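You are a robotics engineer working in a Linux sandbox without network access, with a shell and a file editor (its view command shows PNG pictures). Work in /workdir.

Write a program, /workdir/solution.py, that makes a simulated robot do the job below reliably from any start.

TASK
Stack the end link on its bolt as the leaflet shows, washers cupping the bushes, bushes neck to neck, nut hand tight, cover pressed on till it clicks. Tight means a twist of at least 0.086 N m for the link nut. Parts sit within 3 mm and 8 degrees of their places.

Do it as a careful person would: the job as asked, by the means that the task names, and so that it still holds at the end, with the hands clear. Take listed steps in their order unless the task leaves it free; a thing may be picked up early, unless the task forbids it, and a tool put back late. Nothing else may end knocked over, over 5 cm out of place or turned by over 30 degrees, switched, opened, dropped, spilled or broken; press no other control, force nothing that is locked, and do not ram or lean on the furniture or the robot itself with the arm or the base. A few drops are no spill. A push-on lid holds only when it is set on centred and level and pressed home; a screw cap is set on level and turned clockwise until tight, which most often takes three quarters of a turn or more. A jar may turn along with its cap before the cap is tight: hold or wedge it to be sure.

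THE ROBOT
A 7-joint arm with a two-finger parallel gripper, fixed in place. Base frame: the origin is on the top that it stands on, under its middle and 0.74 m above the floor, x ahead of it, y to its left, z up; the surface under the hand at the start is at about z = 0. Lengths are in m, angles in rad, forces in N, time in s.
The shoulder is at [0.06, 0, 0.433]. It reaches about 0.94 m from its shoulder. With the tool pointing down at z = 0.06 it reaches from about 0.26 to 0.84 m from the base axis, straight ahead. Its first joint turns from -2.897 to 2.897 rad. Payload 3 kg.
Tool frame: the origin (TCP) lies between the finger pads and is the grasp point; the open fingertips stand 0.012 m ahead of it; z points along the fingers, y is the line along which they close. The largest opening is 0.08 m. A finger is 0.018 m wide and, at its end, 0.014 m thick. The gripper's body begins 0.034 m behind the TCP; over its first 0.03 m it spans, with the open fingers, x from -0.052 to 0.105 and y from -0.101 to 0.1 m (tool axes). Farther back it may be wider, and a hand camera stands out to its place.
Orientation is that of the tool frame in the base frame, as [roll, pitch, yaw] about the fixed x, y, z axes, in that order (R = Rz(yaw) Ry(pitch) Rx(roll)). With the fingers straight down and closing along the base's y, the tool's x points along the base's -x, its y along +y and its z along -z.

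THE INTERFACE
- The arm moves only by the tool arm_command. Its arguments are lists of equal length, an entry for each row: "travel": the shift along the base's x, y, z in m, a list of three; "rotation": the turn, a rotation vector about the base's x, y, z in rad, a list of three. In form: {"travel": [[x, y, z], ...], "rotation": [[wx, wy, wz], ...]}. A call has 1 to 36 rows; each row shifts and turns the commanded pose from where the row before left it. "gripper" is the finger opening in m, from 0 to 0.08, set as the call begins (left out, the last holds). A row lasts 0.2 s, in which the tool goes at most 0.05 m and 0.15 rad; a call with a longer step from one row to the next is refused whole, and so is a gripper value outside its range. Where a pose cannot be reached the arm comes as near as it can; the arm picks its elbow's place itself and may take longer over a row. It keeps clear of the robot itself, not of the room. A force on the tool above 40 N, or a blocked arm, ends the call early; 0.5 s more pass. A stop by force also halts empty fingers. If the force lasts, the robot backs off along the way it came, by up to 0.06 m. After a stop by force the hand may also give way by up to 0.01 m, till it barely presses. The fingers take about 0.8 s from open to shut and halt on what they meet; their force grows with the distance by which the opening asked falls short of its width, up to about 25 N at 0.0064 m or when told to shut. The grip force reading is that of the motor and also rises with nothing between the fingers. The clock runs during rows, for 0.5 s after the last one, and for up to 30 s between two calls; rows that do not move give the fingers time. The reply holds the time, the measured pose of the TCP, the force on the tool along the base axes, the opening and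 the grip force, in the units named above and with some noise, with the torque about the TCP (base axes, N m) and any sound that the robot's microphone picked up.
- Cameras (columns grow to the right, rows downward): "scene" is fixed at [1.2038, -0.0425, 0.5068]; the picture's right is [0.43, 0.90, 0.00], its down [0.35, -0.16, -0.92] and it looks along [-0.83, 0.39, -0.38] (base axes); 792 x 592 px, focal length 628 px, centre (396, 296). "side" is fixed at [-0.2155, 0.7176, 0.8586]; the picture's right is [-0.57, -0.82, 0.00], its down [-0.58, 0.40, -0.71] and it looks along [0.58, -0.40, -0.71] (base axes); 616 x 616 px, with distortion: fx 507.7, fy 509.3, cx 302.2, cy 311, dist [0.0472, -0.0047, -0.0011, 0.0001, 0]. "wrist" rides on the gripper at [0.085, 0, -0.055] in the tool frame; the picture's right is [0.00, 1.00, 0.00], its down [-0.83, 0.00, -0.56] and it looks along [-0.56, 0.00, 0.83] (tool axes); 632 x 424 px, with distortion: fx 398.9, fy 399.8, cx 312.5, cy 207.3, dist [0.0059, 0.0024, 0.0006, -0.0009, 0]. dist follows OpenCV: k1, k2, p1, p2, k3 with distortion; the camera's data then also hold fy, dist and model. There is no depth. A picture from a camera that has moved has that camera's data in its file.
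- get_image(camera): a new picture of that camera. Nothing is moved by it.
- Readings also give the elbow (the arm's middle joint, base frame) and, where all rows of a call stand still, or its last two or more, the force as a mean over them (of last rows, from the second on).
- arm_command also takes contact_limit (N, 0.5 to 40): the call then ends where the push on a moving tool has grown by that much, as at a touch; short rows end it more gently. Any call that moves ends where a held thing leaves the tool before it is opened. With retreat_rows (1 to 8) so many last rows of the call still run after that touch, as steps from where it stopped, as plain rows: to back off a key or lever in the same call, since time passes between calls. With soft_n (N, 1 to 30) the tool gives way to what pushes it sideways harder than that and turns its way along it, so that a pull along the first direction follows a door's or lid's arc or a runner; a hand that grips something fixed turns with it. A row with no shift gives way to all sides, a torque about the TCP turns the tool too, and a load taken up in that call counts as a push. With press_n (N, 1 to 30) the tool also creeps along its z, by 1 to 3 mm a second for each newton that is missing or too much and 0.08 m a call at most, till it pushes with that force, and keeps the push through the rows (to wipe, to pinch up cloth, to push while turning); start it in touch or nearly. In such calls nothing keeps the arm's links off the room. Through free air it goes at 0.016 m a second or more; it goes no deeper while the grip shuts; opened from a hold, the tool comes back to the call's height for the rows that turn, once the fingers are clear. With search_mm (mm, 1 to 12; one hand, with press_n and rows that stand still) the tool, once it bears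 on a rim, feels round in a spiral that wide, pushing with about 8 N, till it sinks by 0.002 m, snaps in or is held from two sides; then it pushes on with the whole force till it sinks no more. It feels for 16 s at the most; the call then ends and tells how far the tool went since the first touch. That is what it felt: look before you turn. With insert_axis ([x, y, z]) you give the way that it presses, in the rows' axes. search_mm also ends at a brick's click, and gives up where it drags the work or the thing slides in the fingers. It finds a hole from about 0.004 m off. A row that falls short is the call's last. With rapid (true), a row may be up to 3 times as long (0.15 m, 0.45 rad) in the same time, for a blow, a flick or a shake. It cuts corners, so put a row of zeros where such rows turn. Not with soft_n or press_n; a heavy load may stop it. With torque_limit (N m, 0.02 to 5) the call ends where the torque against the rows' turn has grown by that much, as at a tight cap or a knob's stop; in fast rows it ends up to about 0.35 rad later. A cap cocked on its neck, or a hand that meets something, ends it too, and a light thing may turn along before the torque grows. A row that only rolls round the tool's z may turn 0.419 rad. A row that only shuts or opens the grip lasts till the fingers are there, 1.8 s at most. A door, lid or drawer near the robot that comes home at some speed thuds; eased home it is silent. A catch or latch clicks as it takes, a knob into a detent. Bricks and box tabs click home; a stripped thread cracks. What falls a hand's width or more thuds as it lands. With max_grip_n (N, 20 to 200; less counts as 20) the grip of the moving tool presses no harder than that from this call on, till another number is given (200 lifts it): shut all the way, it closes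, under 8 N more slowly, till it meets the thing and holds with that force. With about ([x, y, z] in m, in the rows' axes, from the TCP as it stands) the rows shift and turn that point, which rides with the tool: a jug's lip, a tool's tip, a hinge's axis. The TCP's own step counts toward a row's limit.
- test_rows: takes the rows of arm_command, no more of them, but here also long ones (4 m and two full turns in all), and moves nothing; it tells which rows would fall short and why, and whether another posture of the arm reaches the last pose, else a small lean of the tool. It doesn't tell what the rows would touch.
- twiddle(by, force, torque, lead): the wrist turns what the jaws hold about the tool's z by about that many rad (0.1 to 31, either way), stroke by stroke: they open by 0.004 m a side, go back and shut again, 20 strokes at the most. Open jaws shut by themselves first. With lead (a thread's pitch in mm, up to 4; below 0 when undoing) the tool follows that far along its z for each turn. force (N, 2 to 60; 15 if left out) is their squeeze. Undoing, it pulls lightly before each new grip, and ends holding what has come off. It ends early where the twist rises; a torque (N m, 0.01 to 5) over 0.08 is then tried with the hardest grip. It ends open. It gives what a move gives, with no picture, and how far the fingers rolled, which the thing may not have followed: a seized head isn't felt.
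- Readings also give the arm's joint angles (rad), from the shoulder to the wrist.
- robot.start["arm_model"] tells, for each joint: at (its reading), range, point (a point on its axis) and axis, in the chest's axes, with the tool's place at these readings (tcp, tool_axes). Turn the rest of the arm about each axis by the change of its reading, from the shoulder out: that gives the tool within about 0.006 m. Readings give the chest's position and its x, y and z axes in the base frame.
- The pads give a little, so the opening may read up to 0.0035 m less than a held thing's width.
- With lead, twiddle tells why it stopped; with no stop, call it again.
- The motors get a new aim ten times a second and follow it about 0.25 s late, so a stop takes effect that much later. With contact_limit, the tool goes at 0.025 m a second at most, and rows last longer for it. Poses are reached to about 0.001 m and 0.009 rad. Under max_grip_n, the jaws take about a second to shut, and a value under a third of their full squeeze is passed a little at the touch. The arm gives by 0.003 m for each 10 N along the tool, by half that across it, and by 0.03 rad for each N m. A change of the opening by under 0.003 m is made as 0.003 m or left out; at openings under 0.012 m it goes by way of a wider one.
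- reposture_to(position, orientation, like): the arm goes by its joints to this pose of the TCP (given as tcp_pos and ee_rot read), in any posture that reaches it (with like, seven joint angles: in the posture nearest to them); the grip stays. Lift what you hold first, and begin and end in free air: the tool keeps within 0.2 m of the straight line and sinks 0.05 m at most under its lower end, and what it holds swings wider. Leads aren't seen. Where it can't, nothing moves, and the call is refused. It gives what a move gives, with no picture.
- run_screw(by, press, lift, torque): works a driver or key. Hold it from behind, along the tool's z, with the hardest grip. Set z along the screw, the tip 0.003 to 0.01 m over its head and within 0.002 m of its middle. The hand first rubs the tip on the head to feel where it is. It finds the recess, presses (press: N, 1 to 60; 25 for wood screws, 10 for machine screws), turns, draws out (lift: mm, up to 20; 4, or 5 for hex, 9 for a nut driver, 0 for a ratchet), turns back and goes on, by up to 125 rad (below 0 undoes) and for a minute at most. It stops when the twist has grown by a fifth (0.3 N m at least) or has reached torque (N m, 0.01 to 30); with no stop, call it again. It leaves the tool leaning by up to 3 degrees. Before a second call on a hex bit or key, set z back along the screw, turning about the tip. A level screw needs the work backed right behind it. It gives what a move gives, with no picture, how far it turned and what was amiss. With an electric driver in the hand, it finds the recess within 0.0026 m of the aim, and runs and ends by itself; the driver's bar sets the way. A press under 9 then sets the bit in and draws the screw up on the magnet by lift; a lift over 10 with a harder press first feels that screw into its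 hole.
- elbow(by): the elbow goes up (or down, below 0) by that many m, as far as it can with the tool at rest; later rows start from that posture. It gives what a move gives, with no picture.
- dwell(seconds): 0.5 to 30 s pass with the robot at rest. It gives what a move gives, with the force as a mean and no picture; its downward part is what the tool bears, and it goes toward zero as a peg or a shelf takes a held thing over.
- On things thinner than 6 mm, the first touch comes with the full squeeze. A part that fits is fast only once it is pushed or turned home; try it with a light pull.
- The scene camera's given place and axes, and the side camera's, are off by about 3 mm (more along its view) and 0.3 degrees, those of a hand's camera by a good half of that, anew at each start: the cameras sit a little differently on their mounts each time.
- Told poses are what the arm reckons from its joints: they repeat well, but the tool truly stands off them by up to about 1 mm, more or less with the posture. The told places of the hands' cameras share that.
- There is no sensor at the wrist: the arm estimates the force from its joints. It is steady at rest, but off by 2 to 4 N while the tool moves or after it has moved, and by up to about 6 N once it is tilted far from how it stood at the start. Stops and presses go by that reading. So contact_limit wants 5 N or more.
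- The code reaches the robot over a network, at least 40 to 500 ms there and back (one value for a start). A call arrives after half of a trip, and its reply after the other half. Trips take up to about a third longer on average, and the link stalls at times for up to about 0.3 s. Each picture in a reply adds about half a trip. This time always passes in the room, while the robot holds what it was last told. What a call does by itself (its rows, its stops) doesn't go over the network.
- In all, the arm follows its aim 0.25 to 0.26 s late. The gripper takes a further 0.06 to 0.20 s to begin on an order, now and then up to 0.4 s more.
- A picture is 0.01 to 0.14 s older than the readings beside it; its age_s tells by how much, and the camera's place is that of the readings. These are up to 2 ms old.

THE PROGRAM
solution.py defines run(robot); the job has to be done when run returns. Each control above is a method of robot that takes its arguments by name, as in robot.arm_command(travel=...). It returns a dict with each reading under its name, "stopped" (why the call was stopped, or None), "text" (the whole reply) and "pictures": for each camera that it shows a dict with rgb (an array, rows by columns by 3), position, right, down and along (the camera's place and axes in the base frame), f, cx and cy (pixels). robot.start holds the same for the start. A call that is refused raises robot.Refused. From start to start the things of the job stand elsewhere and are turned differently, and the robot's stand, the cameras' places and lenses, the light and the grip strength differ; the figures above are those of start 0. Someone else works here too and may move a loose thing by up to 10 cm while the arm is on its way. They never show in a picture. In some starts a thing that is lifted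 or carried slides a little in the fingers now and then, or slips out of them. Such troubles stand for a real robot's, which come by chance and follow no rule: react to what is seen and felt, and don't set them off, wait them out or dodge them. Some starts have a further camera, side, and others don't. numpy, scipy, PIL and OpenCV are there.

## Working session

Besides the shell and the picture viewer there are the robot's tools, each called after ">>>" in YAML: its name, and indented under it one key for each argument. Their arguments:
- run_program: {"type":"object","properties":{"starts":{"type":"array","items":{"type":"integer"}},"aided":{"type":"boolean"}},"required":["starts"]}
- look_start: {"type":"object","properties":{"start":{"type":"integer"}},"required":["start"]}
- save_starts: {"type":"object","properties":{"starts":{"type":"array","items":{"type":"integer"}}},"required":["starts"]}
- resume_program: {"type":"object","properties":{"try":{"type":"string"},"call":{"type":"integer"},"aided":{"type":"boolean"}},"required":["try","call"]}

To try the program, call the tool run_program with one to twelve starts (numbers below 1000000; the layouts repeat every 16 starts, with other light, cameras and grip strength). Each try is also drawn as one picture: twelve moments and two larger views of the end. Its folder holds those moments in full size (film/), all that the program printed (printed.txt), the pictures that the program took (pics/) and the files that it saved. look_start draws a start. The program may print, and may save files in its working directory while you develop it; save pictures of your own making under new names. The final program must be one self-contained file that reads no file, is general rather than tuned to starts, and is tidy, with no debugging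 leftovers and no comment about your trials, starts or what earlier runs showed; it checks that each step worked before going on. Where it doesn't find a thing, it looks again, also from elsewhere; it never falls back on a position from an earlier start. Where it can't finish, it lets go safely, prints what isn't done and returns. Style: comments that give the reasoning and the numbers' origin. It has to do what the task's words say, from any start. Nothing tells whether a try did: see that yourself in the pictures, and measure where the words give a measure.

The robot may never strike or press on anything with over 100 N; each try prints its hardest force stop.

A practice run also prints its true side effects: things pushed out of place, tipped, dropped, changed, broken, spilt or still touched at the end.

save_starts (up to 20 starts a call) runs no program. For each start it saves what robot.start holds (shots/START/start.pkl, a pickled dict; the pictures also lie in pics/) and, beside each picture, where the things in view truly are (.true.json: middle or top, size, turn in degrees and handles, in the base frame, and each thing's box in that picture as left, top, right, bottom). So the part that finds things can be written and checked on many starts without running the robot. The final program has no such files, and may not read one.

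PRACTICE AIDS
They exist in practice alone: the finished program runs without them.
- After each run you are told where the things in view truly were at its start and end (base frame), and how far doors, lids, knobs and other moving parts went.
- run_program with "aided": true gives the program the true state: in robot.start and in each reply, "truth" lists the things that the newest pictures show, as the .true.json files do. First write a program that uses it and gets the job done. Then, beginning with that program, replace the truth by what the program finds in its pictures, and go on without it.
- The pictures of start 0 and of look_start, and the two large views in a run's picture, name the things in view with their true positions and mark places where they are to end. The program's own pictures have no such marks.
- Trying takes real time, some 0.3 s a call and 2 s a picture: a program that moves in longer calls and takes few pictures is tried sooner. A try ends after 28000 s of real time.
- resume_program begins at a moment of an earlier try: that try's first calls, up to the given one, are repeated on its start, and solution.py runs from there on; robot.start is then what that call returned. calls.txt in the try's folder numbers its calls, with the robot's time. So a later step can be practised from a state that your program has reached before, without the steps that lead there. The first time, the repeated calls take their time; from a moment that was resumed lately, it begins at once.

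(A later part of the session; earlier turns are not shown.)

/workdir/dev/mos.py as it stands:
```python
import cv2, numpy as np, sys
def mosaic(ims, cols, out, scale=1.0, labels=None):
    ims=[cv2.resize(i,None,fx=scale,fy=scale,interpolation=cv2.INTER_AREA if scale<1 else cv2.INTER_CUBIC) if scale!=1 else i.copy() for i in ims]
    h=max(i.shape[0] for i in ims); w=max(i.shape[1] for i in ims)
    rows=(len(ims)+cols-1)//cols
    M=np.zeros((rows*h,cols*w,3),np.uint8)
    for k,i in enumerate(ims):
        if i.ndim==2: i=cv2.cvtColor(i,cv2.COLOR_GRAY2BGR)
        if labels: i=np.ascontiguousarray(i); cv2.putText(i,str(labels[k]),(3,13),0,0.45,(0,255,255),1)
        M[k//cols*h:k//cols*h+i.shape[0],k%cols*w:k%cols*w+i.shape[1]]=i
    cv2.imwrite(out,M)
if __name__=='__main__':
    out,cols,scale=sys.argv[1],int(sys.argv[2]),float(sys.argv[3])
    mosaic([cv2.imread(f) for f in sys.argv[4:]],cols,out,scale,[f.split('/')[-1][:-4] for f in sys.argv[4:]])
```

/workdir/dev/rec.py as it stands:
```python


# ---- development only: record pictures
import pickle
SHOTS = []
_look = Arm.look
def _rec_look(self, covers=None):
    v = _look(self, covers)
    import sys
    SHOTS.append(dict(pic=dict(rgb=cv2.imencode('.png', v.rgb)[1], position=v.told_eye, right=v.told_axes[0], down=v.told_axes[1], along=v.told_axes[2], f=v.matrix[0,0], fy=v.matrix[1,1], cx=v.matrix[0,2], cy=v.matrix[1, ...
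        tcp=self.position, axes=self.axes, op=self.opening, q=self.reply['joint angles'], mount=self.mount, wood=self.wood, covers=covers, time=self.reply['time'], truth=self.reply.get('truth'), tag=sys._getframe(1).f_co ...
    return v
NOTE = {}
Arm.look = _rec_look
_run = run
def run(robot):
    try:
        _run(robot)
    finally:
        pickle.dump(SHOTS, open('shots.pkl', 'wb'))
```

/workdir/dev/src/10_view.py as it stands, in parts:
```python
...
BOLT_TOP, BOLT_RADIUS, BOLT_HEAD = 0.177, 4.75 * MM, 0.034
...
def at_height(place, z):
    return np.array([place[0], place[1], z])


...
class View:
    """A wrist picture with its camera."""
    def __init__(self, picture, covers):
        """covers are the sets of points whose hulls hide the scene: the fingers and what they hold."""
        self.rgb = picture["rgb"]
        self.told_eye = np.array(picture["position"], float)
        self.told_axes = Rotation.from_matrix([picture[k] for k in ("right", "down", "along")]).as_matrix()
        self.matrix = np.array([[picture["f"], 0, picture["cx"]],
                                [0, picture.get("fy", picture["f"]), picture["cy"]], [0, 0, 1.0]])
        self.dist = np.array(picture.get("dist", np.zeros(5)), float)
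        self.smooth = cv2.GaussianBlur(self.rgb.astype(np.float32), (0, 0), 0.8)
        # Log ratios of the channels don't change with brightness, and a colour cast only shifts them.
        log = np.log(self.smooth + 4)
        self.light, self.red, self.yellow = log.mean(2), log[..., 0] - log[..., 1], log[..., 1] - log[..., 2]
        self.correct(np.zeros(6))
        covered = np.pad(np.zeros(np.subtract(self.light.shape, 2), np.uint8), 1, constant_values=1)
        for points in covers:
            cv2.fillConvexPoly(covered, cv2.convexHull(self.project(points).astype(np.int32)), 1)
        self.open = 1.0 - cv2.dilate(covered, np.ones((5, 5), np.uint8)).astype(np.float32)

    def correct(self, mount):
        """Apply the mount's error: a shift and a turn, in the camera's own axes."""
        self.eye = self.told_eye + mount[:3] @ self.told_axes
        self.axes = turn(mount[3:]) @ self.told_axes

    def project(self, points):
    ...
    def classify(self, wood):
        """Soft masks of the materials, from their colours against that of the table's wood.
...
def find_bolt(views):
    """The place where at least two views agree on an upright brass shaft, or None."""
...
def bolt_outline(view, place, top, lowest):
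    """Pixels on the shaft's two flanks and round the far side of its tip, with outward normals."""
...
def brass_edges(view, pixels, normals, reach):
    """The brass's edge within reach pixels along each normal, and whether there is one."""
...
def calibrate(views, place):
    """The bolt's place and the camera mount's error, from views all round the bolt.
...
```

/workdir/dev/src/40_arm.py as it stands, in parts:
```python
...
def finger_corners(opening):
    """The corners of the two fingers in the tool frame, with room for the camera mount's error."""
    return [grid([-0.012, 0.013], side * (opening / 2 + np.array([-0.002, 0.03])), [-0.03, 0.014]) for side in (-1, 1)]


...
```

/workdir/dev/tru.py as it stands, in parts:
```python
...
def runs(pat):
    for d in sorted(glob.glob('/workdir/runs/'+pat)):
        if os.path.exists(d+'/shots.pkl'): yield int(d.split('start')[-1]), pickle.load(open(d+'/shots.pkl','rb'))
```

>>> run_program:
  starts: [32,34,35,36,37,39,40,41,42,43,45,47]

```text
start 32: the program ran to its end; ended at 57 s after 52 calls; force stops 0; side effects: none; picture: runs/010_start32/film.png
truly, at the start (base frame, m): cup washer middle [0.214, 0.247, 0.033], turned -14.0 degrees; link bush middle [0.602, 0.425, 0.01], turned -1.0 degrees; link bush middle [0.686, 0.137, 0.01], turned -20.0 degrees; cup washer middle [0.23, 0.309, 0.029], turned -14.0 degrees; link spacer middle [0.67, 0.314, 0.025], turned -134.0 degrees; cup washer middle [0.317, 0.287, 0.033], turned -14.0 degrees; link bush middle [0.449, 0.402, 0.01], turned 142.0 degrees; link bush middle [0.656, 0.269, 0.01], turned 4.0 degrees; cup washer middle [0.301, 0.225, 0.029], turned -14.0 degrees; link nut middle [0.527, 0.138, 0.006], turned -154.0 degrees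; nut cover middle [0.721, 0.371, 0.009], turned -50.0 degrees; leaflet middle [0.343, 0.54, 0.133], turned -1.0 degrees; washer board middle [0.266, 0.267, 0.018], turned -14.0 degrees
truly, at the end (base frame, m): cup washer middle [0.214, 0.247, 0.033], turned -14.0 degrees; link bush middle [0.602, 0.425, 0.01], turned -1.0 degrees; link bush middle [0.686, 0.137, 0.01], turned -20.0 degrees; cup washer middle [0.23, 0.309, 0.029], turned -14.0 degrees; link spacer middle [0.67, 0.314, 0.025], turned -134.0 degrees; cup washer middle [0.317, 0.287, 0.033], turned -14.0 degrees; link bush middle [0.449, 0.402, 0.01], turned 142.0 degrees; link bush middle [0.656, 0.269, 0.01], turned 4.0 degrees; cup washer middle [0.301, 0.225, 0.029], turned -14.0 degrees; link nut middle [0.527, 0.138, 0.006], turned -154.0 degrees; nut cover middle [0.721, 0.371, 0.009], turned -50.0 degrees; washer board middle [0.266, 0.267, 0.018], turned -14.0 degrees; leaflet middle [0.343, 0.54, 0.133], turned -1.0 degrees; side view leaflet middle [0.734, 0.586, 0.133], turned -12.0 degrees
1.9 [-0.0001  0.0002 -0.0002] [0.876, -0.398, 0.049, 2.602, 0.021, 0.935, 1.785] None
4.2 [ 0.0004  0.0001 -0.0003] [0.899, -0.396, 0.024, 2.602, 0.014, 0.934, 0.887] None
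6.3 [ 0.0004  0.0002 -0.0005] [0.923, -0.396, 0.0, 2.602, 0.003, 0.935, -0.005] None
8.4 [0.0004 0.     0.0001] [0.918, -0.394, 0.005, 2.599, 0.005, 0.941, -0.906] None
10.6 [ 0.0004 -0.0001 -0.0001] [0.951, -0.396, -0.026, 2.601, -0.014, 0.939, -1.791] None
12.7 [ 0.0004 -0.0002 -0.0002] [0.929, -0.398, -0.005, 2.602, -0.007, 0.935, -2.697] None
14.7 [ 0.0005 -0.0001 -0.0004] [0.935, -0.398, -0.01, 2.604, -0.007, 0.932, -3.498] None
56.7

start 34: the program ran to its end; ended at 64 s after 52 calls; force stops 0; side effects: none; picture: runs/010_start34/film.png
truly, at the start (base frame, m): cup washer middle [0.522, 0.387, 0.033], turned -132.0 degrees; link bush middle [0.515, 0.183, 0.01], turned 74.0 degrees; link bush middle [0.336, -0.155, 0.01], turned -114.0 degrees; cup washer middle [0.569, 0.345, 0.029], turned -132.0 degrees; link spacer middle [0.452, -0.073, 0.025], turned 40.0 degrees; cup washer middle [0.51, 0.278, 0.033], turned -132.0 degrees; link bush middle [0.468, -0.135, 0.01], turned -179.0 degrees; link bush middle [0.362, -0.06, 0.01], turned -156.0 degrees; cup washer middle [0.462, 0.32, 0.029], turned -132.0 degrees; link nut middle [0.407, 0.157, 0.006], turned 47.0 degrees; nut cover middle [0.254, -0.158, 0.009], turned 160.0 degrees; side view leaflet middle [0.425, -0.338, 0.133], turned -130.0 degrees
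truly, at the end (base frame, m): cup washer middle [0.522, 0.387, 0.033], turned -132.0 degrees; link bush middle [0.515, 0.183, 0.01], turned 74.0 degrees; link bush middle [0.336, -0.155, 0.01], turned -114.0 degrees; cup washer middle [0.569, 0.345, 0.029], turned -132.0 degrees; link spacer middle [0.452, -0.073, 0.025], turned 40.0 degrees; cup washer middle [0.51, 0.278, 0.033], turned -132.0 degrees; link bush middle [0.468, -0.135, 0.01], turned -179.0 degrees; link bush middle [0.362, -0.06, 0.01], turned -156.0 degrees; cup washer middle [0.462, 0.32, 0.029], turned -132.0 degrees; link nut middle [0.407, 0.157, 0.006], turned 47.0 degrees; nut cover middle [0.254, -0.158, 0.009], turned 160.0 degrees; leaflet middle [0.738, -0.106, 0.133], turned -135.0 degrees; washer board middle [0.516, 0.333, 0.018], turned -132.0 degrees; side view leaflet middle [0.425, -0.338, 0.133], turned -130.0 degrees
3.8 [0.0001 0.     0.0001] [-0.541, -0.407, 0.01, 2.546, 0.003, 0.998, 1.796] None
6.2 [-0.0002  0.0002 -0.0001] [-0.515, -0.405, -0.016, 2.545, -0.009, 1.002, 0.906] None
8.5 [ 0.      0.0005 -0.0003] [-0.494, -0.405, -0.037, 2.545, -0.016, 1.002, 0.012] None
10.9 [-0.0002  0.0002 -0.0004] [-0.518, -0.403, -0.014, 2.545, -0.005, 1.002, -0.899] None
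13.2 [-0.0001  0.0002  0.0002] [-0.478, -0.405, -0.052, 2.543, -0.026, 1.004, -1.78] None
15.6 [ 0.0001  0.0003 -0.0001] [-0.503, -0.405, -0.028, 2.546, -0.014, 1.0, -2.69] None
17.8 [ 0.0001  0.0003 -0.0003] [-0.485, -0.405, -0.045, 2.546, -0.019, 0.998, -3.484] None
63.3

start 35: the program ran to its end; ended at 60 s after 52 calls; force stops 0; side effects: none; picture: runs/010_start35/film.png
truly, at the start (base frame, m): cup washer middle [0.168, -0.39, 0.033], turned -19.0 degrees; link bush middle [0.361, -0.415, 0.01], turned 10.0 degrees; link bush middle [0.782, -0.36, 0.01], turned -13.0 degrees; cup washer middle [0.189, -0.329, 0.029], turned -19.0 degrees; link spacer middle [0.665, -0.205, 0.025], turned -94.0 degrees; cup washer middle [0.274, -0.359, 0.033], turned -19.0 degrees; link bush middle [0.604, -0.179, 0.01], turned 62.0 degrees; link bush middle [0.625, -0.28, 0.01], turned 3.0 degrees; cup washer middle [0.253, -0.419, 0.029], turned -19.0 degrees; link nut middle [0.716, -0.151, 0.006], turned -25.0 degrees; nut cover middle [0.541, -0.312, 0.009], turned -63.0 degrees; washer board middle [0.221, -0.374, 0.018], turned -19.0 degrees
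truly, at the end (base frame, m): cup washer middle [0.168, -0.39, 0.033], turned -19.0 degrees; link bush middle [0.361, -0.415, 0.01], turned 10.0 degrees; link bush middle [0.782, -0.36, 0.01], turned -13.0 degrees; cup washer middle [0.189, -0.329, 0.029], turned -19.0 degrees; link spacer middle [0.665, -0.205, 0.025], turned -94.0 degrees; cup washer middle [0.274, -0.359, 0.033], turned -19.0 degrees; link bush middle [0.604, -0.179, 0.01], turned 62.0 degrees; link bush middle [0.625, -0.28, 0.01], turned 3.0 degrees; cup washer middle [0.253, -0.419, 0.029], turned -19.0 degrees; link nut middle [0.716, -0.151, 0.006], turned -25.0 degrees; nut cover middle [0.541, -0.312, 0.009], turned -63.0 degrees; leaflet middle [0.387, 0.029, 0.133], turned 0.0 degrees; washer board middle [0.221, -0.374, 0.018], turned -19.0 degrees; side view leaflet middle [0.737, 0.054, 0.133], turned 1.0 degrees
5.1 [-0.0001 -0.0001 -0.0005] [-1.408, -0.389, 0.012, 2.543, 0.005, 0.984, 1.794] None
7.2 [-0.0001 -0.0002 -0.0003] [-1.358, -0.389, -0.037, 2.543, -0.014, 0.988, 0.909] None
9.3 [ 0.0001 -0.0001 -0.0001] [-1.356, -0.387, -0.038, 2.539, -0.012, 0.991, 0.012] None
11.5 [ 0.      0.0001 -0.0001] [-1.388, -0.387, -0.007, 2.539, -0.002, 0.993, -0.899] None
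13.6 [ 0.      0.0002 -0.0004] [-1.339, -0.389, -0.054, 2.541, -0.028, 0.991, -1.778] None
15.8 [ 0.0001 -0.0002 -0.0001] [-1.426, -0.389, 0.03, 2.541, 0.012, 0.99, -2.709] None
17.8 [ 0.0005 -0.0001 -0.0004] [-1.299, -0.391, -0.093, 2.543, -0.044, 0.986, -3.464] None
60.2

start 36: the program ran to its end; ended at 66 s after 52 calls; force stops 0; side effects: none; picture: runs/010_start36/film.png
truly, at the start (base frame, m): cup washer middle [0.816, 0.328, 0.033], turned -160.0 degrees; link bush middle [0.631, 0.111, 0.01], turned 78.0 degrees; link bush middle [0.39, -0.026, 0.01], turned -152.0 degrees; cup washer middle [0.838, 0.267, 0.029], turned -160.0 degrees; link spacer middle [0.392, 0.047, 0.025], turned -140.0 degrees; cup washer middle [0.754, 0.237, 0.033], turned -160.0 degrees; link bush middle [0.597, 0.261, 0.01], turned 21.0 degrees; link bush middle [0.469, 0.048, 0.01], turned -165.0 degrees; cup washer middle [0.732, 0.297, 0.029], turned -160.0 degrees; link nut middle [0.525, -0.101, 0.006], turned 37.0 degrees; nut cover middle [0.449, 0.199, 0.009], turned -178.0 degrees; side view leaflet middle [0.558, -0.286, 0.133], turned -131.0 degrees
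truly, at the end (base frame, m): cup washer middle [0.816, 0.328, 0.033], turned -160.0 degrees; link bush middle [0.631, 0.111, 0.01], turned 78.0 degrees; link bush middle [0.39, -0.026, 0.01], turned -152.0 degrees; cup washer middle [0.838, 0.267, 0.029], turned -160.0 degrees; link spacer middle [0.392, 0.047, 0.025], turned -140.0 degrees; cup washer middle [0.754, 0.237, 0.033], turned -160.0 degrees; link bush middle [0.597, 0.261, 0.01], turned 21.0 degrees; link bush middle [0.469, 0.048, 0.01], turned -165.0 degrees; cup washer middle [0.732, 0.297, 0.029], turned -160.0 degrees; link nut middle [0.525, -0.101, 0.006], turned 37.0 degrees; nut cover middle [0.449, 0.199, 0.009], turned -178.0 degrees; washer board middle [0.785, 0.282, 0.018], turned -160.0 degrees; leaflet middle [0.847, 0.012, 0.133], turned -131.0 degrees; side view leaflet middle [0.558, -0.286, 0.133], turned -131.0 degrees
3.3 [ 0.0002 -0.0001 -0.0001] [-0.051, -0.353, 0.021, 2.489, 0.009, 1.002, 1.792] None
5.7 [-0.0001  0.     -0.0002] [-0.005, -0.351, -0.023, 2.485, -0.01, 1.009, 0.902] None
8.0 [-0.0001  0.0003 -0.0004] [0.007, -0.351, -0.033, 2.487, -0.014, 1.007, 0.01] None
10.4 [-0.0001  0.0001  0.0004] [0.016, -0.353, -0.042, 2.485, -0.017, 1.011, -0.89] None
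12.8 [-0.0002  0.     -0.0004] [-0.012, -0.351, -0.016, 2.487, -0.007, 1.007, -1.794] None
15.2 [-0.0001  0.0002 -0.0002] [-0.014, -0.353, -0.014, 2.489, -0.007, 1.005, -2.695] None
17.5 [-0.0001  0.0002 -0.0003] [-0.01, -0.354, -0.016, 2.489, -0.005, 1.004, -3.494] None
65.4

start 37: the program ran to its end; ended at 72 s after 52 calls; force stops 0; side effects: none; picture: runs/010_start37/film.png
truly, at the start (base frame, m): cup washer middle [0.22, 0.296, 0.033], turned -28.0 degrees; link bush middle [0.477, 0.133, 0.01], turned 127.0 degrees; link bush middle [0.698, 0.192, 0.01], turned 14.0 degrees; cup washer middle [0.249, 0.352, 0.029], turned -28.0 degrees; link spacer middle [0.593, 0.152, 0.025], turned 84.0 degrees; cup washer middle [0.329, 0.311, 0.033], turned -28.0 degrees; link bush middle [0.508, 0.19, 0.01], turned 72.0 degrees; link bush middle [0.626, 0.338, 0.01], turned -19.0 degrees; cup washer middle [0.299, 0.254, 0.029], turned -28.0 degrees; link nut middle [0.656, 0.467, 0.006], turned -32.0 degrees; nut cover middle [0.807, 0.168, 0.009], turned 116.0 degrees; leaflet middle [0.329, 0.51, 0.133], turned 1.0 degrees
truly, at the end (base frame, m): cup washer middle [0.22, 0.296, 0.033], turned -28.0 degrees; link bush middle [0.477, 0.133, 0.01], turned 127.0 degrees; link bush middle [0.698, 0.192, 0.01], turned 14.0 degrees; cup washer middle [0.249, 0.352, 0.029], turned -28.0 degrees; link spacer middle [0.593, 0.152, 0.025], turned 84.0 degrees; cup washer middle [0.329, 0.311, 0.033], turned -28.0 degrees; link bush middle [0.508, 0.19, 0.01], turned 72.0 degrees; link bush middle [0.626, 0.338, 0.01], turned -19.0 degrees; cup washer middle [0.299, 0.254, 0.029], turned -28.0 degrees; link nut middle [0.656,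 0.467, 0.006], turned -32.0 degrees; nut cover middle [0.807, 0.168, 0.009], turned 116.0 degrees; washer board middle [0.274, 0.303, 0.018], turned -28.0 degrees; leaflet middle [0.329, 0.51, 0.133], turned 1.0 degrees; side view leaflet middle [0.815, 0.428, 0.133], turned 2.0 degrees
2.2 [ 0.      0.0002 -0.0002] [0.686, -0.099, 0.103, 2.173, 0.009, 1.068, 1.796] None
5.0 [ 0.      0.0001 -0.0002] [0.709, -0.101, 0.079, 2.176, 0.009, 1.065, 0.892] None
7.7 [-0.0002  0.0004 -0.0004] [0.735, -0.099, 0.054, 2.175, 0.01, 1.068, -0.005] None
10.4 [-0.0001  0.0005  0.    ] [0.759, -0.101, 0.03, 2.176, 0.005, 1.063, -0.902] None
13.1 [ 0.0002  0.0004 -0.0004] [0.784, -0.099, 0.005, 2.175, 0.002, 1.065, -1.803] None
15.8 [-0.0004 -0.0003 -0.0004] [0.81, -0.101, -0.021, 2.178, 0.0, 1.065, -2.702] None
18.4 [ 0.0002  0.0003 -0.0002] [0.833, -0.099, -0.044, 2.173, 0.0, 1.068, -3.501] None
71.1

start 39: the program ran to its end; ended at 68 s after 52 calls; force stops 0; side effects: none; picture: runs/010_start39/film.png
truly, at the start (base frame, m): cup washer middle [0.622, 0.28, 0.033], turned -140.0 degrees; link bush middle [0.276, -0.054, 0.01], turned -169.0 degrees; link bush middle [0.273, -0.132, 0.01], turned -135.0 degrees; cup washer middle [0.663, 0.231, 0.029], turned -140.0 degrees; link spacer middle [0.455, -0.076, 0.025], turned -59.0 degrees; cup washer middle [0.594, 0.173, 0.033], turned -140.0 degrees; link bush middle [0.36, 0.128, 0.01], turned 40.0 degrees; link bush middle [0.308, 0.065, 0.01], turned -161.0 degrees; cup washer middle [0.552, 0.223, 0.029], turned -140.0 degrees; link nut middle [0.237, -0.191, 0.006], turned 112.0 degrees; nut cover middle [0.44, 0.094, 0.009], turned -34.0 degrees
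truly, at the end (base frame, m): cup washer middle [0.622, 0.28, 0.033], turned -140.0 degrees; link bush middle [0.276, -0.054, 0.01], turned -169.0 degrees; link bush middle [0.273, -0.132, 0.01], turned -135.0 degrees; cup washer middle [0.663, 0.231, 0.029], turned -140.0 degrees; link spacer middle [0.455, -0.076, 0.025], turned -59.0 degrees; cup washer middle [0.594, 0.173, 0.033], turned -140.0 degrees; link bush middle [0.36, 0.128, 0.01], turned 40.0 degrees; link bush middle [0.308, 0.065, 0.01], turned -161.0 degrees; cup washer middle [0.552, 0.223, 0.029], turned -140.0 degrees; link nut middle [0.237, -0.191, 0.006], turned 112.0 degrees; nut cover middle [0.44, 0.094, 0.009], turned -34.0 degrees; washer board middle [0.608, 0.227, 0.018], turned -140.0 degrees; leaflet middle [0.74, -0.102, 0.133], turned -137.0 degrees; side view leaflet middle [0.467, -0.376, 0.133], turned -140.0 degrees
2.1 [ 0.0004 -0.0001 -0.0001] [0.866, -0.387, 0.045, 2.555, 0.017, 0.974, 1.787] None
4.6 [ 0.0001  0.0002 -0.0002] [0.885, -0.387, 0.026, 2.555, 0.012, 0.972, 0.888] None
7.1 [ 0.0004 -0.0001 -0.0004] [0.897, -0.386, 0.012, 2.555, 0.009, 0.974, -0.01] None
9.7 [ 0.0001  0.     -0.0005] [0.897, -0.386, 0.012, 2.553, 0.009, 0.977, -0.904] None
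12.4 [-0.0001  0.0002 -0.0002] [0.911, -0.387, 0.002, 2.555, -0.002, 0.974, -1.798] None
14.9 [ 0.      0.0002 -0.0004] [0.916, -0.387, -0.005, 2.557, -0.003, 0.97, -2.697] None
17.2 [ 0.0004  0.     -0.0002] [0.932, -0.389, -0.021, 2.557, -0.007, 0.97, -3.496] None
67.1

start 40: the program ran to its end; ended at 70 s after 52 calls; force stops 0; side effects: none; picture: runs/010_start40/film.png
truly, at the start (base frame, m): cup washer middle [0.745, -0.255, 0.033], turned 155.0 degrees; link bush middle [0.338, -0.37, 0.01], turned -113.0 degrees; link bush middle [0.12, -0.189, 0.01], turned 162.0 degrees; cup washer middle [0.718, -0.313, 0.029], turned 155.0 degrees; link spacer middle [0.458, -0.421, 0.025], turned -179.0 degrees; cup washer middle [0.636, -0.275, 0.033], turned 155.0 degrees; link bush middle [0.004, -0.304, 0.01], turned -145.0 degrees; link bush middle [0.311, -0.267, 0.01], turned 170.0 degrees; cup washer middle [0.663, -0.217, 0.029], turned 155.0 degrees; link nut middle [0.278, -0.364, 0.006], turned -60.0 degrees; nut cover middle [0.238, -0.251, 0.009], turned 172.0 degrees
truly, at the end (base frame, m): cup washer middle [0.745, -0.255, 0.033], turned 155.0 degrees; link bush middle [0.338, -0.37, 0.01], turned -113.0 degrees; link bush middle [0.12, -0.189, 0.01], turned 162.0 degrees; cup washer middle [0.718, -0.313, 0.029], turned 155.0 degrees; link spacer middle [0.458, -0.421, 0.025], turned -179.0 degrees; cup washer middle [0.636, -0.275, 0.033], turned 155.0 degrees; link bush middle [0.004, -0.304, 0.01], turned -145.0 degrees; link bush middle [0.311, -0.267, 0.01], turned 170.0 degrees; cup washer middle [0.663, -0.217, 0.029], turned 155.0 degrees; link nut middle [0.278, -0.364, 0.006], turned -60.0 degrees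; nut cover middle [0.238, -0.251, 0.009], turned 172.0 degrees; leaflet middle [0.483, -0.588, 0.133], turned -180.0 degrees; washer board middle [0.69, -0.265, 0.018], turned 155.0 degrees; side view leaflet middle [0.077, -0.574, 0.133], turned 143.0 degrees
3.8 [-0.0001 -0.0005 -0.0003] [-0.414, -0.567, 0.01, 2.644, 0.009, 1.065, 1.791] None
6.5 [-0.0001 -0.0004 -0.0005] [-0.398, -0.567, -0.003, 2.646, 0.0, 1.063, 0.899] None
9.1 [-0.0001 -0.0001 -0.0002] [-0.391, -0.565, -0.01, 2.642, -0.003, 1.068, 0.003] None
11.7 [ 0.      0.     -0.0005] [-0.41, -0.567, 0.01, 2.648, 0.002, 1.061, -0.904] None
14.2 [ 0.0003  0.0002 -0.0004] [-0.361, -0.567, -0.035, 2.646, -0.023, 1.063, -1.782] None
16.8 [ 0.0001  0.0002 -0.0005] [-0.36, -0.567, -0.038, 2.648, -0.023, 1.061, -2.683] None
19.3 [ 0.0002  0.     -0.0002] [-0.353, -0.567, -0.045, 2.646, -0.024, 1.061, -3.48] None
69.7

start 41: the program ran to its end; ended at 72 s after 52 calls; force stops 0; side effects: none; picture: runs/010_start41/film.png
truly, at the start (base frame, m): cup washer middle [0.246, 0.233, 0.033], turned 17.0 degrees; link bush middle [0.578, 0.268, 0.01], turned -36.0 degrees; link bush middle [0.787, 0.246, 0.01], turned 19.0 degrees; cup washer middle [0.228, 0.294, 0.029], turned 17.0 degrees; link spacer middle [0.803, 0.154, 0.025], turned -106.0 degrees; cup washer middle [0.314, 0.32, 0.033], turned 17.0 degrees; link bush middle [0.569, 0.162, 0.01], turned -151.0 degrees; link bush middle [0.649, 0.224, 0.01], turned -15.0 degrees; cup washer middle [0.332, 0.259, 0.029], turned 17.0 degrees; link nut middle [0.79, 0.298, 0.006], turned 3.0 degrees; nut cover middle [0.7, 0.205, 0.009], turned 103.0 degrees; leaflet middle [0.39, 0.491, 0.133], turned -1.0 degrees; washer board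 middle [0.28, 0.277, 0.018], turned 17.0 degrees
truly, at the end (base frame, m): cup washer middle [0.246, 0.233, 0.033], turned 17.0 degrees; link bush middle [0.578, 0.268, 0.01], turned -36.0 degrees; link bush middle [0.787, 0.246, 0.01], turned 19.0 degrees; cup washer middle [0.228, 0.294, 0.029], turned 17.0 degrees; link spacer middle [0.803, 0.154, 0.025], turned -106.0 degrees; cup washer middle [0.314, 0.32, 0.033], turned 17.0 degrees; link bush middle [0.569, 0.162, 0.01], turned -151.0 degrees; link bush middle [0.649, 0.224, 0.01], turned -15.0 degrees; cup washer middle [0.332, 0.259, 0.029], turned 17.0 degrees; link nut middle [0.79, 0.298, 0.006], turned 3.0 degrees; nut cover middle [0.7, 0.205, 0.009], turned 103.0 degrees; leaflet middle [0.39, 0.491, 0.133], turned -1.0 degrees; washer board middle [0.28, 0.277, 0.018], turned 17.0 degrees; side view leaflet middle [0.833, 0.497, 0.133], turned 10.0 degrees
1.6 [-0.0002 -0.0002  0.0005] [1.15, -0.188, 0.099, 2.377, 0.021, 0.955, 1.784] None
4.4 [-0.0007  0.0001  0.    ] [1.201, -0.187, 0.051, 2.377, 0.012, 0.955, 0.888] None
7.1 [-0.0003 -0.0001 -0.0002] [1.25, -0.187, 0.002, 2.375, 0.0, 0.956, 0.0] None
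9.8 [-0.0004 -0.0001 -0.0004] [1.23, -0.185, 0.021, 2.375, 0.002, 0.956, -0.901] None
12.5 [-0.0003 -0.0003  0.    ] [1.286, -0.19, -0.033, 2.381, -0.007, 0.948, -1.796] None
15.2 [ 0.0001 -0.0003 -0.0003] [1.255, -0.188, -0.003, 2.381, 0.002, 0.949, -2.702] None
17.8 [ 0.0001 -0.0002 -0.0002] [1.309, -0.188, -0.058, 2.379, -0.009, 0.951, -3.494] None
71.1

start 42: the program ran to its end; ended at 57 s after 52 calls; force stops 0; side effects: none; picture: runs/010_start42/film.png
truly, at the start (base frame, m): cup washer middle [0.233, 0.15, 0.033], turned -17.0 degrees; link bush middle [0.388, 0.311, 0.01], turned 89.0 degrees; link bush middle [0.722, 0.171, 0.01], turned -39.0 degrees; cup washer middle [0.252, 0.212, 0.029], turned -17.0 degrees; link spacer middle [0.426, 0.189, 0.025], turned -132.0 degrees; cup washer middle [0.338, 0.185, 0.033], turned -17.0 degrees; link bush middle [0.547, 0.116, 0.01], turned 95.0 degrees; link bush middle [0.6, 0.282, 0.01], turned -24.0 degrees; cup washer middle [0.319, 0.124, 0.029], turned -17.0 degrees; link nut middle [0.503, 0.339, 0.006], turned -41.0 degrees; nut cover middle [0.844, 0.275, 0.009], turned -17.0 degrees
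truly, at the end (base frame, m): cup washer middle [0.233, 0.15, 0.033], turned -17.0 degrees; link bush middle [0.388, 0.311, 0.01], turned 89.0 degrees; link bush middle [0.722, 0.171, 0.01], turned -39.0 degrees; cup washer middle [0.252, 0.212, 0.029], turned -17.0 degrees; link spacer middle [0.426, 0.189, 0.025], turned -132.0 degrees; cup washer middle [0.338, 0.185, 0.033], turned -17.0 degrees; link bush middle [0.547, 0.116, 0.01], turned 95.0 degrees; link bush middle [0.6, 0.282, 0.01], turned -24.0 degrees; cup washer middle [0.319, 0.124, 0.029], turned -17.0 degrees; link nut middle [0.503, 0.339, 0.006], turned -41.0 degrees; nut cover middle [0.844, 0.275, 0.009], turned -17.0 degrees; washer board middle [0.285, 0.168, 0.018], turned -17.0 degrees; leaflet middle [0.323, 0.507, 0.133], turned -5.0 degrees; side view leaflet middle [0.814, 0.507, 0.133], turned -26.0 degrees
3.7 [-0.0003  0.     -0.0003] [-0.405, -0.499, 0.014, 2.623, 0.009, 1.016, 1.792] None
5.8 [-0.0002 -0.0002  0.    ] [-0.382, -0.497, -0.009, 2.62, 0.0, 1.019, 0.897] None
7.9 [-0.0003 -0.0002  0.0003] [-0.386, -0.499, -0.005, 2.621, 0.0, 1.019, -0.002] None
9.9 [-0.0001 -0.0002  0.0002] [-0.382, -0.496, -0.009, 2.618, -0.002, 1.023, -0.901] None
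12.0 [-0.0003  0.     -0.0002] [-0.358, -0.497, -0.03, 2.62, -0.016, 1.019, -1.787] None
14.0 [-0.0002  0.0002 -0.0001] [-0.335, -0.497, -0.051, 2.62, -0.03, 1.019, -2.676] None
16.0 [0.0001 0.0003 0.0001] [-0.344, -0.497, -0.042, 2.62, -0.024, 1.019, -3.48] None
57.1

start 43: the program ran to its end; ended at 62 s after 52 calls; force stops 0; side effects: none; picture: runs/010_start43/film.png
truly, at the start (base frame, m): cup washer middle [0.719, 0.369, 0.033], turned -168.0 degrees; link bush middle [0.345, -0.084, 0.01], turned -92.0 degrees; link bush middle [0.257, 0.058, 0.01], turned -162.0 degrees; cup washer middle [0.732, 0.306, 0.029], turned -168.0 degrees; link spacer middle [0.581, 0.194, 0.025], turned -89.0 degrees; cup washer middle [0.644, 0.288, 0.033], turned -168.0 degrees; link bush middle [0.463, 0.19, 0.01], turned -109.0 degrees; link bush middle [0.423, -0.071, 0.01], turned -102.0 degrees; cup washer middle [0.631, 0.351, 0.029], turned -168.0 degrees; link nut middle [0.37, 0.177, 0.006], turned -55.0 degrees; nut cover middle [0.24, -0.144, 0.009], turned 128.0 degrees; side view leaflet middle [0.494, -0.28, 0.133], turned -157.0 degrees; leaflet middle [0.778, 0.083, 0.133], turned -126.0 degrees
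truly, at the end (base frame, m): cup washer middle [0.719, 0.369, 0.033], turned -168.0 degrees; link bush middle [0.345, -0.084, 0.01], turned -92.0 degrees; link bush middle [0.257, 0.058, 0.01], turned -162.0 degrees; cup washer middle [0.732, 0.306, 0.029], turned -168.0 degrees; link spacer middle [0.581, 0.194, 0.025], turned -89.0 degrees; cup washer middle [0.644, 0.288, 0.033], turned -168.0 degrees; link bush middle [0.463, 0.19, 0.01], turned -109.0 degrees; link bush middle [0.423, -0.071, 0.01], turned -102.0 degrees; cup washer middle [0.631, 0.351, 0.029], turned -168.0 degrees; link nut middle [0.37, 0.177, 0.006], turned -55.0 degrees; nut cover middle [0.24, -0.144, 0.009], turned 128.0 degrees; leaflet middle [0.778, 0.083, 0.133], turned -126.0 degrees; washer board middle [0.681, 0.329, 0.018], turned -168.0 degrees; side view leaflet middle [0.494, -0.28, 0.133], turned -157.0 degrees
3.4 [ 0.0003 -0.0003  0.    ] [-0.169, -0.133, -0.021, 2.313, -0.005, 0.962, 1.805] None
5.7 [-0.0001  0.     -0.0001] [-0.115, -0.134, -0.073, 2.314, -0.01, 0.962, 0.909] None
7.9 [-0.0001 -0.0004 -0.0005] [-0.161, -0.133, -0.03, 2.313, -0.002, 0.963, 0.002] None
10.2 [-0.0003 -0.0005 -0.0001] [-0.103, -0.134, -0.086, 2.313, -0.014, 0.963, -0.895] None
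12.4 [ 0.0001  0.0002 -0.0004] [-0.145, -0.133, -0.044, 2.313, -0.009, 0.963, -1.791] None
14.7 [ 0.      0.0005 -0.0003] [-0.084, -0.134, -0.103, 2.314, -0.019, 0.962, -2.686] None
16.8 [0.     0.0005 0.0005] [-0.117, -0.136, -0.07, 2.314, -0.012, 0.962, -3.491] None
62.2

start 45: the program ran to its end; ended at 65 s after 52 calls; force stops 0; side effects: none; picture: runs/010_start45/film.png
truly, at the start (base frame, m): cup washer middle [0.045, 0.324, 0.033], turned -24.0 degrees; link bush middle [0.475, 0.22, 0.01], turned -32.0 degrees; link bush middle [0.579, 0.207, 0.01], turned 11.0 degrees; cup washer middle [0.071, 0.382, 0.029], turned -24.0 degrees; link spacer middle [0.457, 0.36, 0.025], turned -88.0 degrees; cup washer middle [0.153, 0.345, 0.033], turned -24.0 degrees; link bush middle [0.632, 0.42, 0.01], turned -113.0 degrees; link bush middle [0.429, 0.312, 0.01], turned 2.0 degrees; cup washer middle [0.127, 0.287, 0.029], turned -24.0 degrees; link nut middle [0.589, 0.371, 0.006], turned -87.0 degrees; nut cover middle [0.669, 0.36, 0.009], turned 114.0 degrees
truly, at the end (base frame, m): cup washer middle [0.045, 0.324, 0.033], turned -24.0 degrees; link bush middle [0.475, 0.22, 0.01], turned -32.0 degrees; link bush middle [0.579, 0.207, 0.01], turned 11.0 degrees; cup washer middle [0.071, 0.382, 0.029], turned -24.0 degrees; link spacer middle [0.457, 0.36, 0.025], turned -88.0 degrees; cup washer middle [0.153, 0.345, 0.033], turned -24.0 degrees; link bush middle [0.632, 0.42, 0.01], turned -113.0 degrees; link bush middle [0.429, 0.312, 0.01], turned 2.0 degrees; cup washer middle [0.127, 0.287, 0.029], turned -24.0 degrees; link nut middle [0.589, 0.371, 0.006], turned -87.0 degrees; nut cover middle [0.669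, 0.36, 0.009], turned 114.0 degrees; washer board middle [0.099, 0.334, 0.018], turned -24.0 degrees; leaflet middle [0.187, 0.6, 0.133], turned 2.0 degrees; side view leaflet middle [0.63, 0.603, 0.133], turned 2.0 degrees
2.4 [-0.0004  0.0002  0.0003] [0.541, -0.065, 0.091, 2.286, 0.003, 0.92, 1.798] None
4.9 [-0.0003 -0.0002  0.    ] [0.555, -0.065, 0.075, 2.29, 0.005, 0.916, 0.897] None
7.4 [0.0001 0.0004 0.    ] [0.572, -0.063, 0.059, 2.286, 0.005, 0.92, -0.009] None
9.9 [ 0.0005 -0.0002 -0.0003] [0.586, -0.061, 0.044, 2.285, 0.002, 0.922, -0.902] None
12.4 [0.     0.0003 0.0005] [0.604, -0.063, 0.028, 2.286, -0.002, 0.922, -1.799] None
14.9 [ 0.0005 -0.0002  0.0002] [0.62, -0.065, 0.01, 2.29, -0.003, 0.915, -2.697] None
17.2 [ 0.      0.0002 -0.0003] [0.637, -0.063, -0.005, 2.286, 0.0, 0.92, -3.501] None
65.1

start 47: the program ran to its end; ended at 63 s after 52 calls; force stops 0; side effects: none; picture: runs/010_start47/film.png
truly, at the start (base frame, m): 
truly, at the end (base frame, m): 
1.7 [0.     0.0002 0.0004] [1.841, -0.25, 0.042, 2.517, 0.014, 0.878, 1.792] None
4.0 [-0.0002  0.0001  0.0003] [1.902, -0.25, -0.017, 2.519, -0.007, 0.876, 0.906] None
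6.4 [ 0.0004 -0.0002  0.0001] [1.965, -0.251, -0.082, 2.519, -0.026, 0.876, 0.016] None
8.8 [-0.0001 -0.0003  0.    ] [1.848, -0.25, 0.035, 2.519, 0.012, 0.876, -0.909] None
11.1 [-0.0006 -0.0004  0.0005] [1.922, -0.251, -0.037, 2.519, -0.016, 0.878, -1.787] None
13.5 [-0.0003 -0.0002  0.0001] [1.866, -0.253, 0.019, 2.52, 0.002, 0.873, -2.698] None
15.7 [-0.0001 -0.0001 -0.0003] [1.939, -0.253, -0.056, 2.524, -0.019, 0.869, -3.489] None
62.2
```

```bash
cd /workdir
cat > dev/off.py <<'E'
import sys,time,glob,pickle; sys.path.insert(0,'/workdir/dev'); from tru import *; from mos import mosaic
for _f in sorted(glob.glob('/workdir/dev/src/*.py')): exec(compile(open(_f).read(),_f,'exec'))
np.set_printoptions(precision=3,suppress=True,linewidth=200)
def view_of(s,wood=None,mount=None):
    p=dict(s['pic']); p['rgb']=cv2.imdecode(p['rgb'],1)
    cov=s['covers'] if s['covers'] is not None else finger_corners(s['op'])
    v=View(p,[s['tcp']+c@s['axes'].T for c in cov]); v.correct(s['mount'] if mount is None else mount)
    w=s['wood'] if wood is None else wood
    if w is not None: v.classify(w)
    v.s=s; return v
def bgr(v): return np.ascontiguousarray(v.rgb[...,::-1])
def load(run): return pickle.load(open(glob.glob(f'/workdir/runs/{run}')[0]+'/shots.pkl','rb'))
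def crop(v,p,half=40,k=4,pts=(),cols=((0,0,255),(0,255,0),(255,0,255))):
    c=np.round(v.project(p)).astype(int); im=cv2.copyMakeBorder(bgr(v),300,300,300,300,0); c=np.clip(c,-200,[830,620])
    im=cv2.resize(im[c[1]+300-half:c[1]+300+half,c[0]+300-half:c[0]+300+half],None,fx=k,fy=k,interpolation=cv2.INTER_CUBIC)
    for P,col in zip(pts,cols):
        for q in P: cv2.circle(im,tuple(np.round(((q-c+half+0.5)*k-0.5)).astype(int).tolist()),1,col,-1)
    return im
E
cat > dev/t2.py <<'E'
exec(open('/workdir/dev/off.py').read())
for st,S in runs('010_*'):
    V=[view_of(s,S[-1]['wood']) for s in S]; b=find_bolt(V[:7]); t=time.time()
    b2,m,e=calibrate(V[7:18],b); t=time.time()-t
    print(st,b2.round(4),'d',((b2-b)*1000).round(1),'m',(m*1000).round(1),'e',round(e,2),round(t,1),end=' | ')
    out=[]
    for v in V[14:]:
        v.correct(m); px,n=bolt_outline(v,b2,BOLT_TOP,0.1); f,g=brass_edges(v,px,n,4); d=np.sum((f-px)*n,1)
        mm=np.linalg.norm(at_height(b2,0.17)-v.eye)/0.399
        out.append('%.2f/%.2f'%((np.median(d[:16][g[:16]])-np.median(d[16:32][g[16:32]]))/2*mm,np.median(d[32:])*mm))
    print(' '.join(out))
    if st in(32,40):
        ims=[]
        for v in V[8:14:2]+V[14:18]+V[19::2]:
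            px,n=bolt_outline(v,b2,BOLT_TOP,0.1); f,g=brass_edges(v,px,n,3); ims.append(crop(v,at_height(b2,0.165),40,3,[px,f[g]]))
        mosaic(ims,5,f'dev/m{st}.png')
E
python3 dev/t2.py; python3 dev/mos.py dev/m.png 1 1 dev/m32.png dev/m40.png
```

```text
32 [0.449 0.289] d [ 2.8 -1.1] m [-0.3 -0.4  1.6  2.4 -1.1 -0.7] e 0.35 0.9 | -0.07/-0.10 0.04/-0.27 -0.03/-0.06 0.07/0.13 0.20/0.01 0.28/-0.12 0.23/-0.09 -0.01/-0.50 -0.09/-0.21 0.05/0.24
34 [0.454 0.043] d [2.5 7.7] m [-0.6 -0.8  0.8  0.7  0.4  0.1] e 0.39 0.9 | 0.00/-0.18 0.05/-0.19 -0.08/-0.15 -0.11/-0.08 0.08/-0.54 -0.03/-0.36 -0.02/0.30 0.13/-0.27 -0.17/-0.27 -0.00/0.16
35 [ 0.499 -0.26 ] d [8.3 4. ] m [ 1.4 -0.4  0.8  2.8 -1.  -0.2] e 0.31 1.0 | -0.07/-0.03 -0.00/-0.18 0.02/-0.15 0.04/0.00 0.09/0.31 -0.17/-0.42 0.19/-0.08 0.25/-0.69 0.10/0.71 0.07/0.35
36 [0.559 0.148] d [2.4 2. ] m [ 1.1 -0.1 -0.  -0.2  1.   0.9] e 0.45 1.1 | -0.06/-0.24 0.06/-0.01 -0.19/-0.30 -0.03/0.17 -0.41/0.15 -0.15/-0.55 -0.24/0.63 -0.12/-0.08 0.41/-0.42 0.01/0.37
37 [0.5  0.24] d [ 3.1 -1.8] m [ 0.9 -0.3 -0.7 -0.6 -2.3 -1.4] e 0.37 1.0 | -0.14/-0.17 0.02/-0.03 0.08/-0.25 -0.06/-0.29 0.35/0.57 0.15/0.14 0.01/0.30 0.17/-0.12 -0.19/-0.35 -0.08/0.01
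39 [0.451 0.042] d [ 1.2 -1.5] m [1.  1.3 0.9 2.2 1.8 1.6] e 0.44 1.0 | -0.03/-0.30 -0.08/-0.35 0.19/0.22 -0.01/-0.08 -0.19/-0.15 -0.01/0.09 0.18/0.03 0.27/-0.15 -0.06/-0.37 0.16/0.46
40 [ 0.4   -0.289] d [ 3.  -3.4] m [ 0.3 -1.7 -0.6 -1.   0.2  0.2] e 0.3 0.8 | -0.03/-0.16 0.02/-0.09 -0.05/-0.09 -0.07/-0.16 0.20/-0.13 0.36/-0.51 0.43/-0.48 0.48/-0.45 0.13/-0.11 0.17/0.29
41 [0.498 0.24 ] d [12.9 -8.3] m [-0.3 -2.   0.3 -0.6 -3.3 -2.4] e 0.32 1.3 | 0.02/0.58 0.08/0.82 -0.04/0.48 -0.00/0.58 -0.04/0.37 -0.20/1.00 -0.07/0.72 -0.04/1.00 -0.04/-0.62 0.18/0.70
42 [0.501 0.239] d [ 2.1 14.9] m [ 0.4  1.1 -2.6 -1.4  1.   0.8] e 0.29 1.3 | -0.02/1.21 0.08/1.31 -0.08/1.40 0.00/1.28 -0.14/1.75 -0.03/1.44 -0.33/0.97 -0.35/1.50 -0.06/0.24 0.03/1.34
43 [0.522 0.114] d [ 0.5 -1.8] m [ 0.6 -0.1  2.1  1.5 -1.6 -1. ] e 0.34 0.8 | 0.02/-0.07 -0.05/-0.14 -0.14/-0.02 0.13/-0.21 -0.34/0.05 -0.10/-0.17 -0.11/-0.26 0.02/-0.61 0.09/-0.23 -0.00/0.37
45 [0.351 0.29 ] d [ 2.7 -0.4] m [0.7 1.5 1.7 2.6 1.3 1.1] e 0.31 0.8 | 0.11/-0.14 -0.18/-0.05 0.07/-0.05 -0.12/-0.07 0.49/0.02 0.38/-0.22 0.01/0.28 -0.06/0.06 -0.21/-0.19 -0.15/0.27
47 [0.291 0.448] d [14.   1.4] m [ 0.5  0.1  2.   1.7 -0.7 -0.4] e 0.34 1.2 | -0.07/-0.06 0.09/0.03 -0.08/-0.02 -0.00/-0.18 0.09/0.42 0.04/-0.24 -0.32/-0.14 -0.17/-0.33 0.15/-0.33 0.03/0.21
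```

View /workdir/dev/m.png

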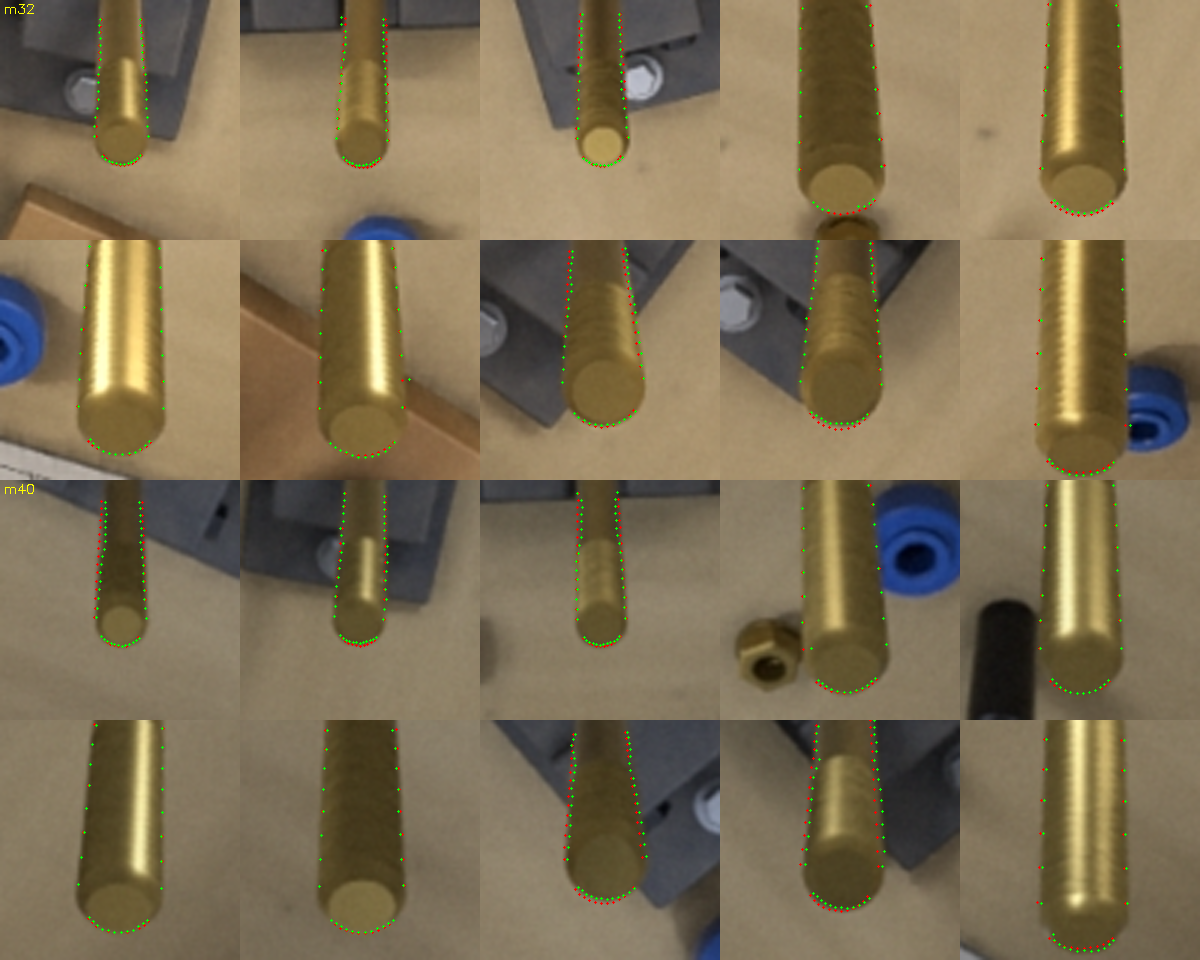

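```bash
cd /workdir; cat > dev/t3.py <<'E'
exec(open('/workdir/dev/off.py').read())
S=pickle.load(open('runs/007_start0/shots.pkl','rb')); print(len(S))
ims=[]
for i,s in enumerate(S):
    p=s['pic']
    if abs(p['f']-399)>2: continue
    ims.append((i,p['rgb'][...,::-1],p['position'][2]))
sel=[x for x in ims if x[2]<0.2][:11]; held=[ims[ims.index(x)+1] if False else None for x in []]
idx=[i for i,_,z in ims if z<0.2]; D={i:im for i,im,z in ims}; K=sorted(D)
A=[D[i][150:330,222:402] for i in idx]; B=[D[K[K.index(i)+1]][244:424,222:402] for i in idx]
pick=[0,1,2,3,4,9,10]
mosaic([A[k] for k in pick]+[B[k] for k in pick],7,'dev/m.png',1.3)
E
python3 dev/t3.py
```

```text
55
```

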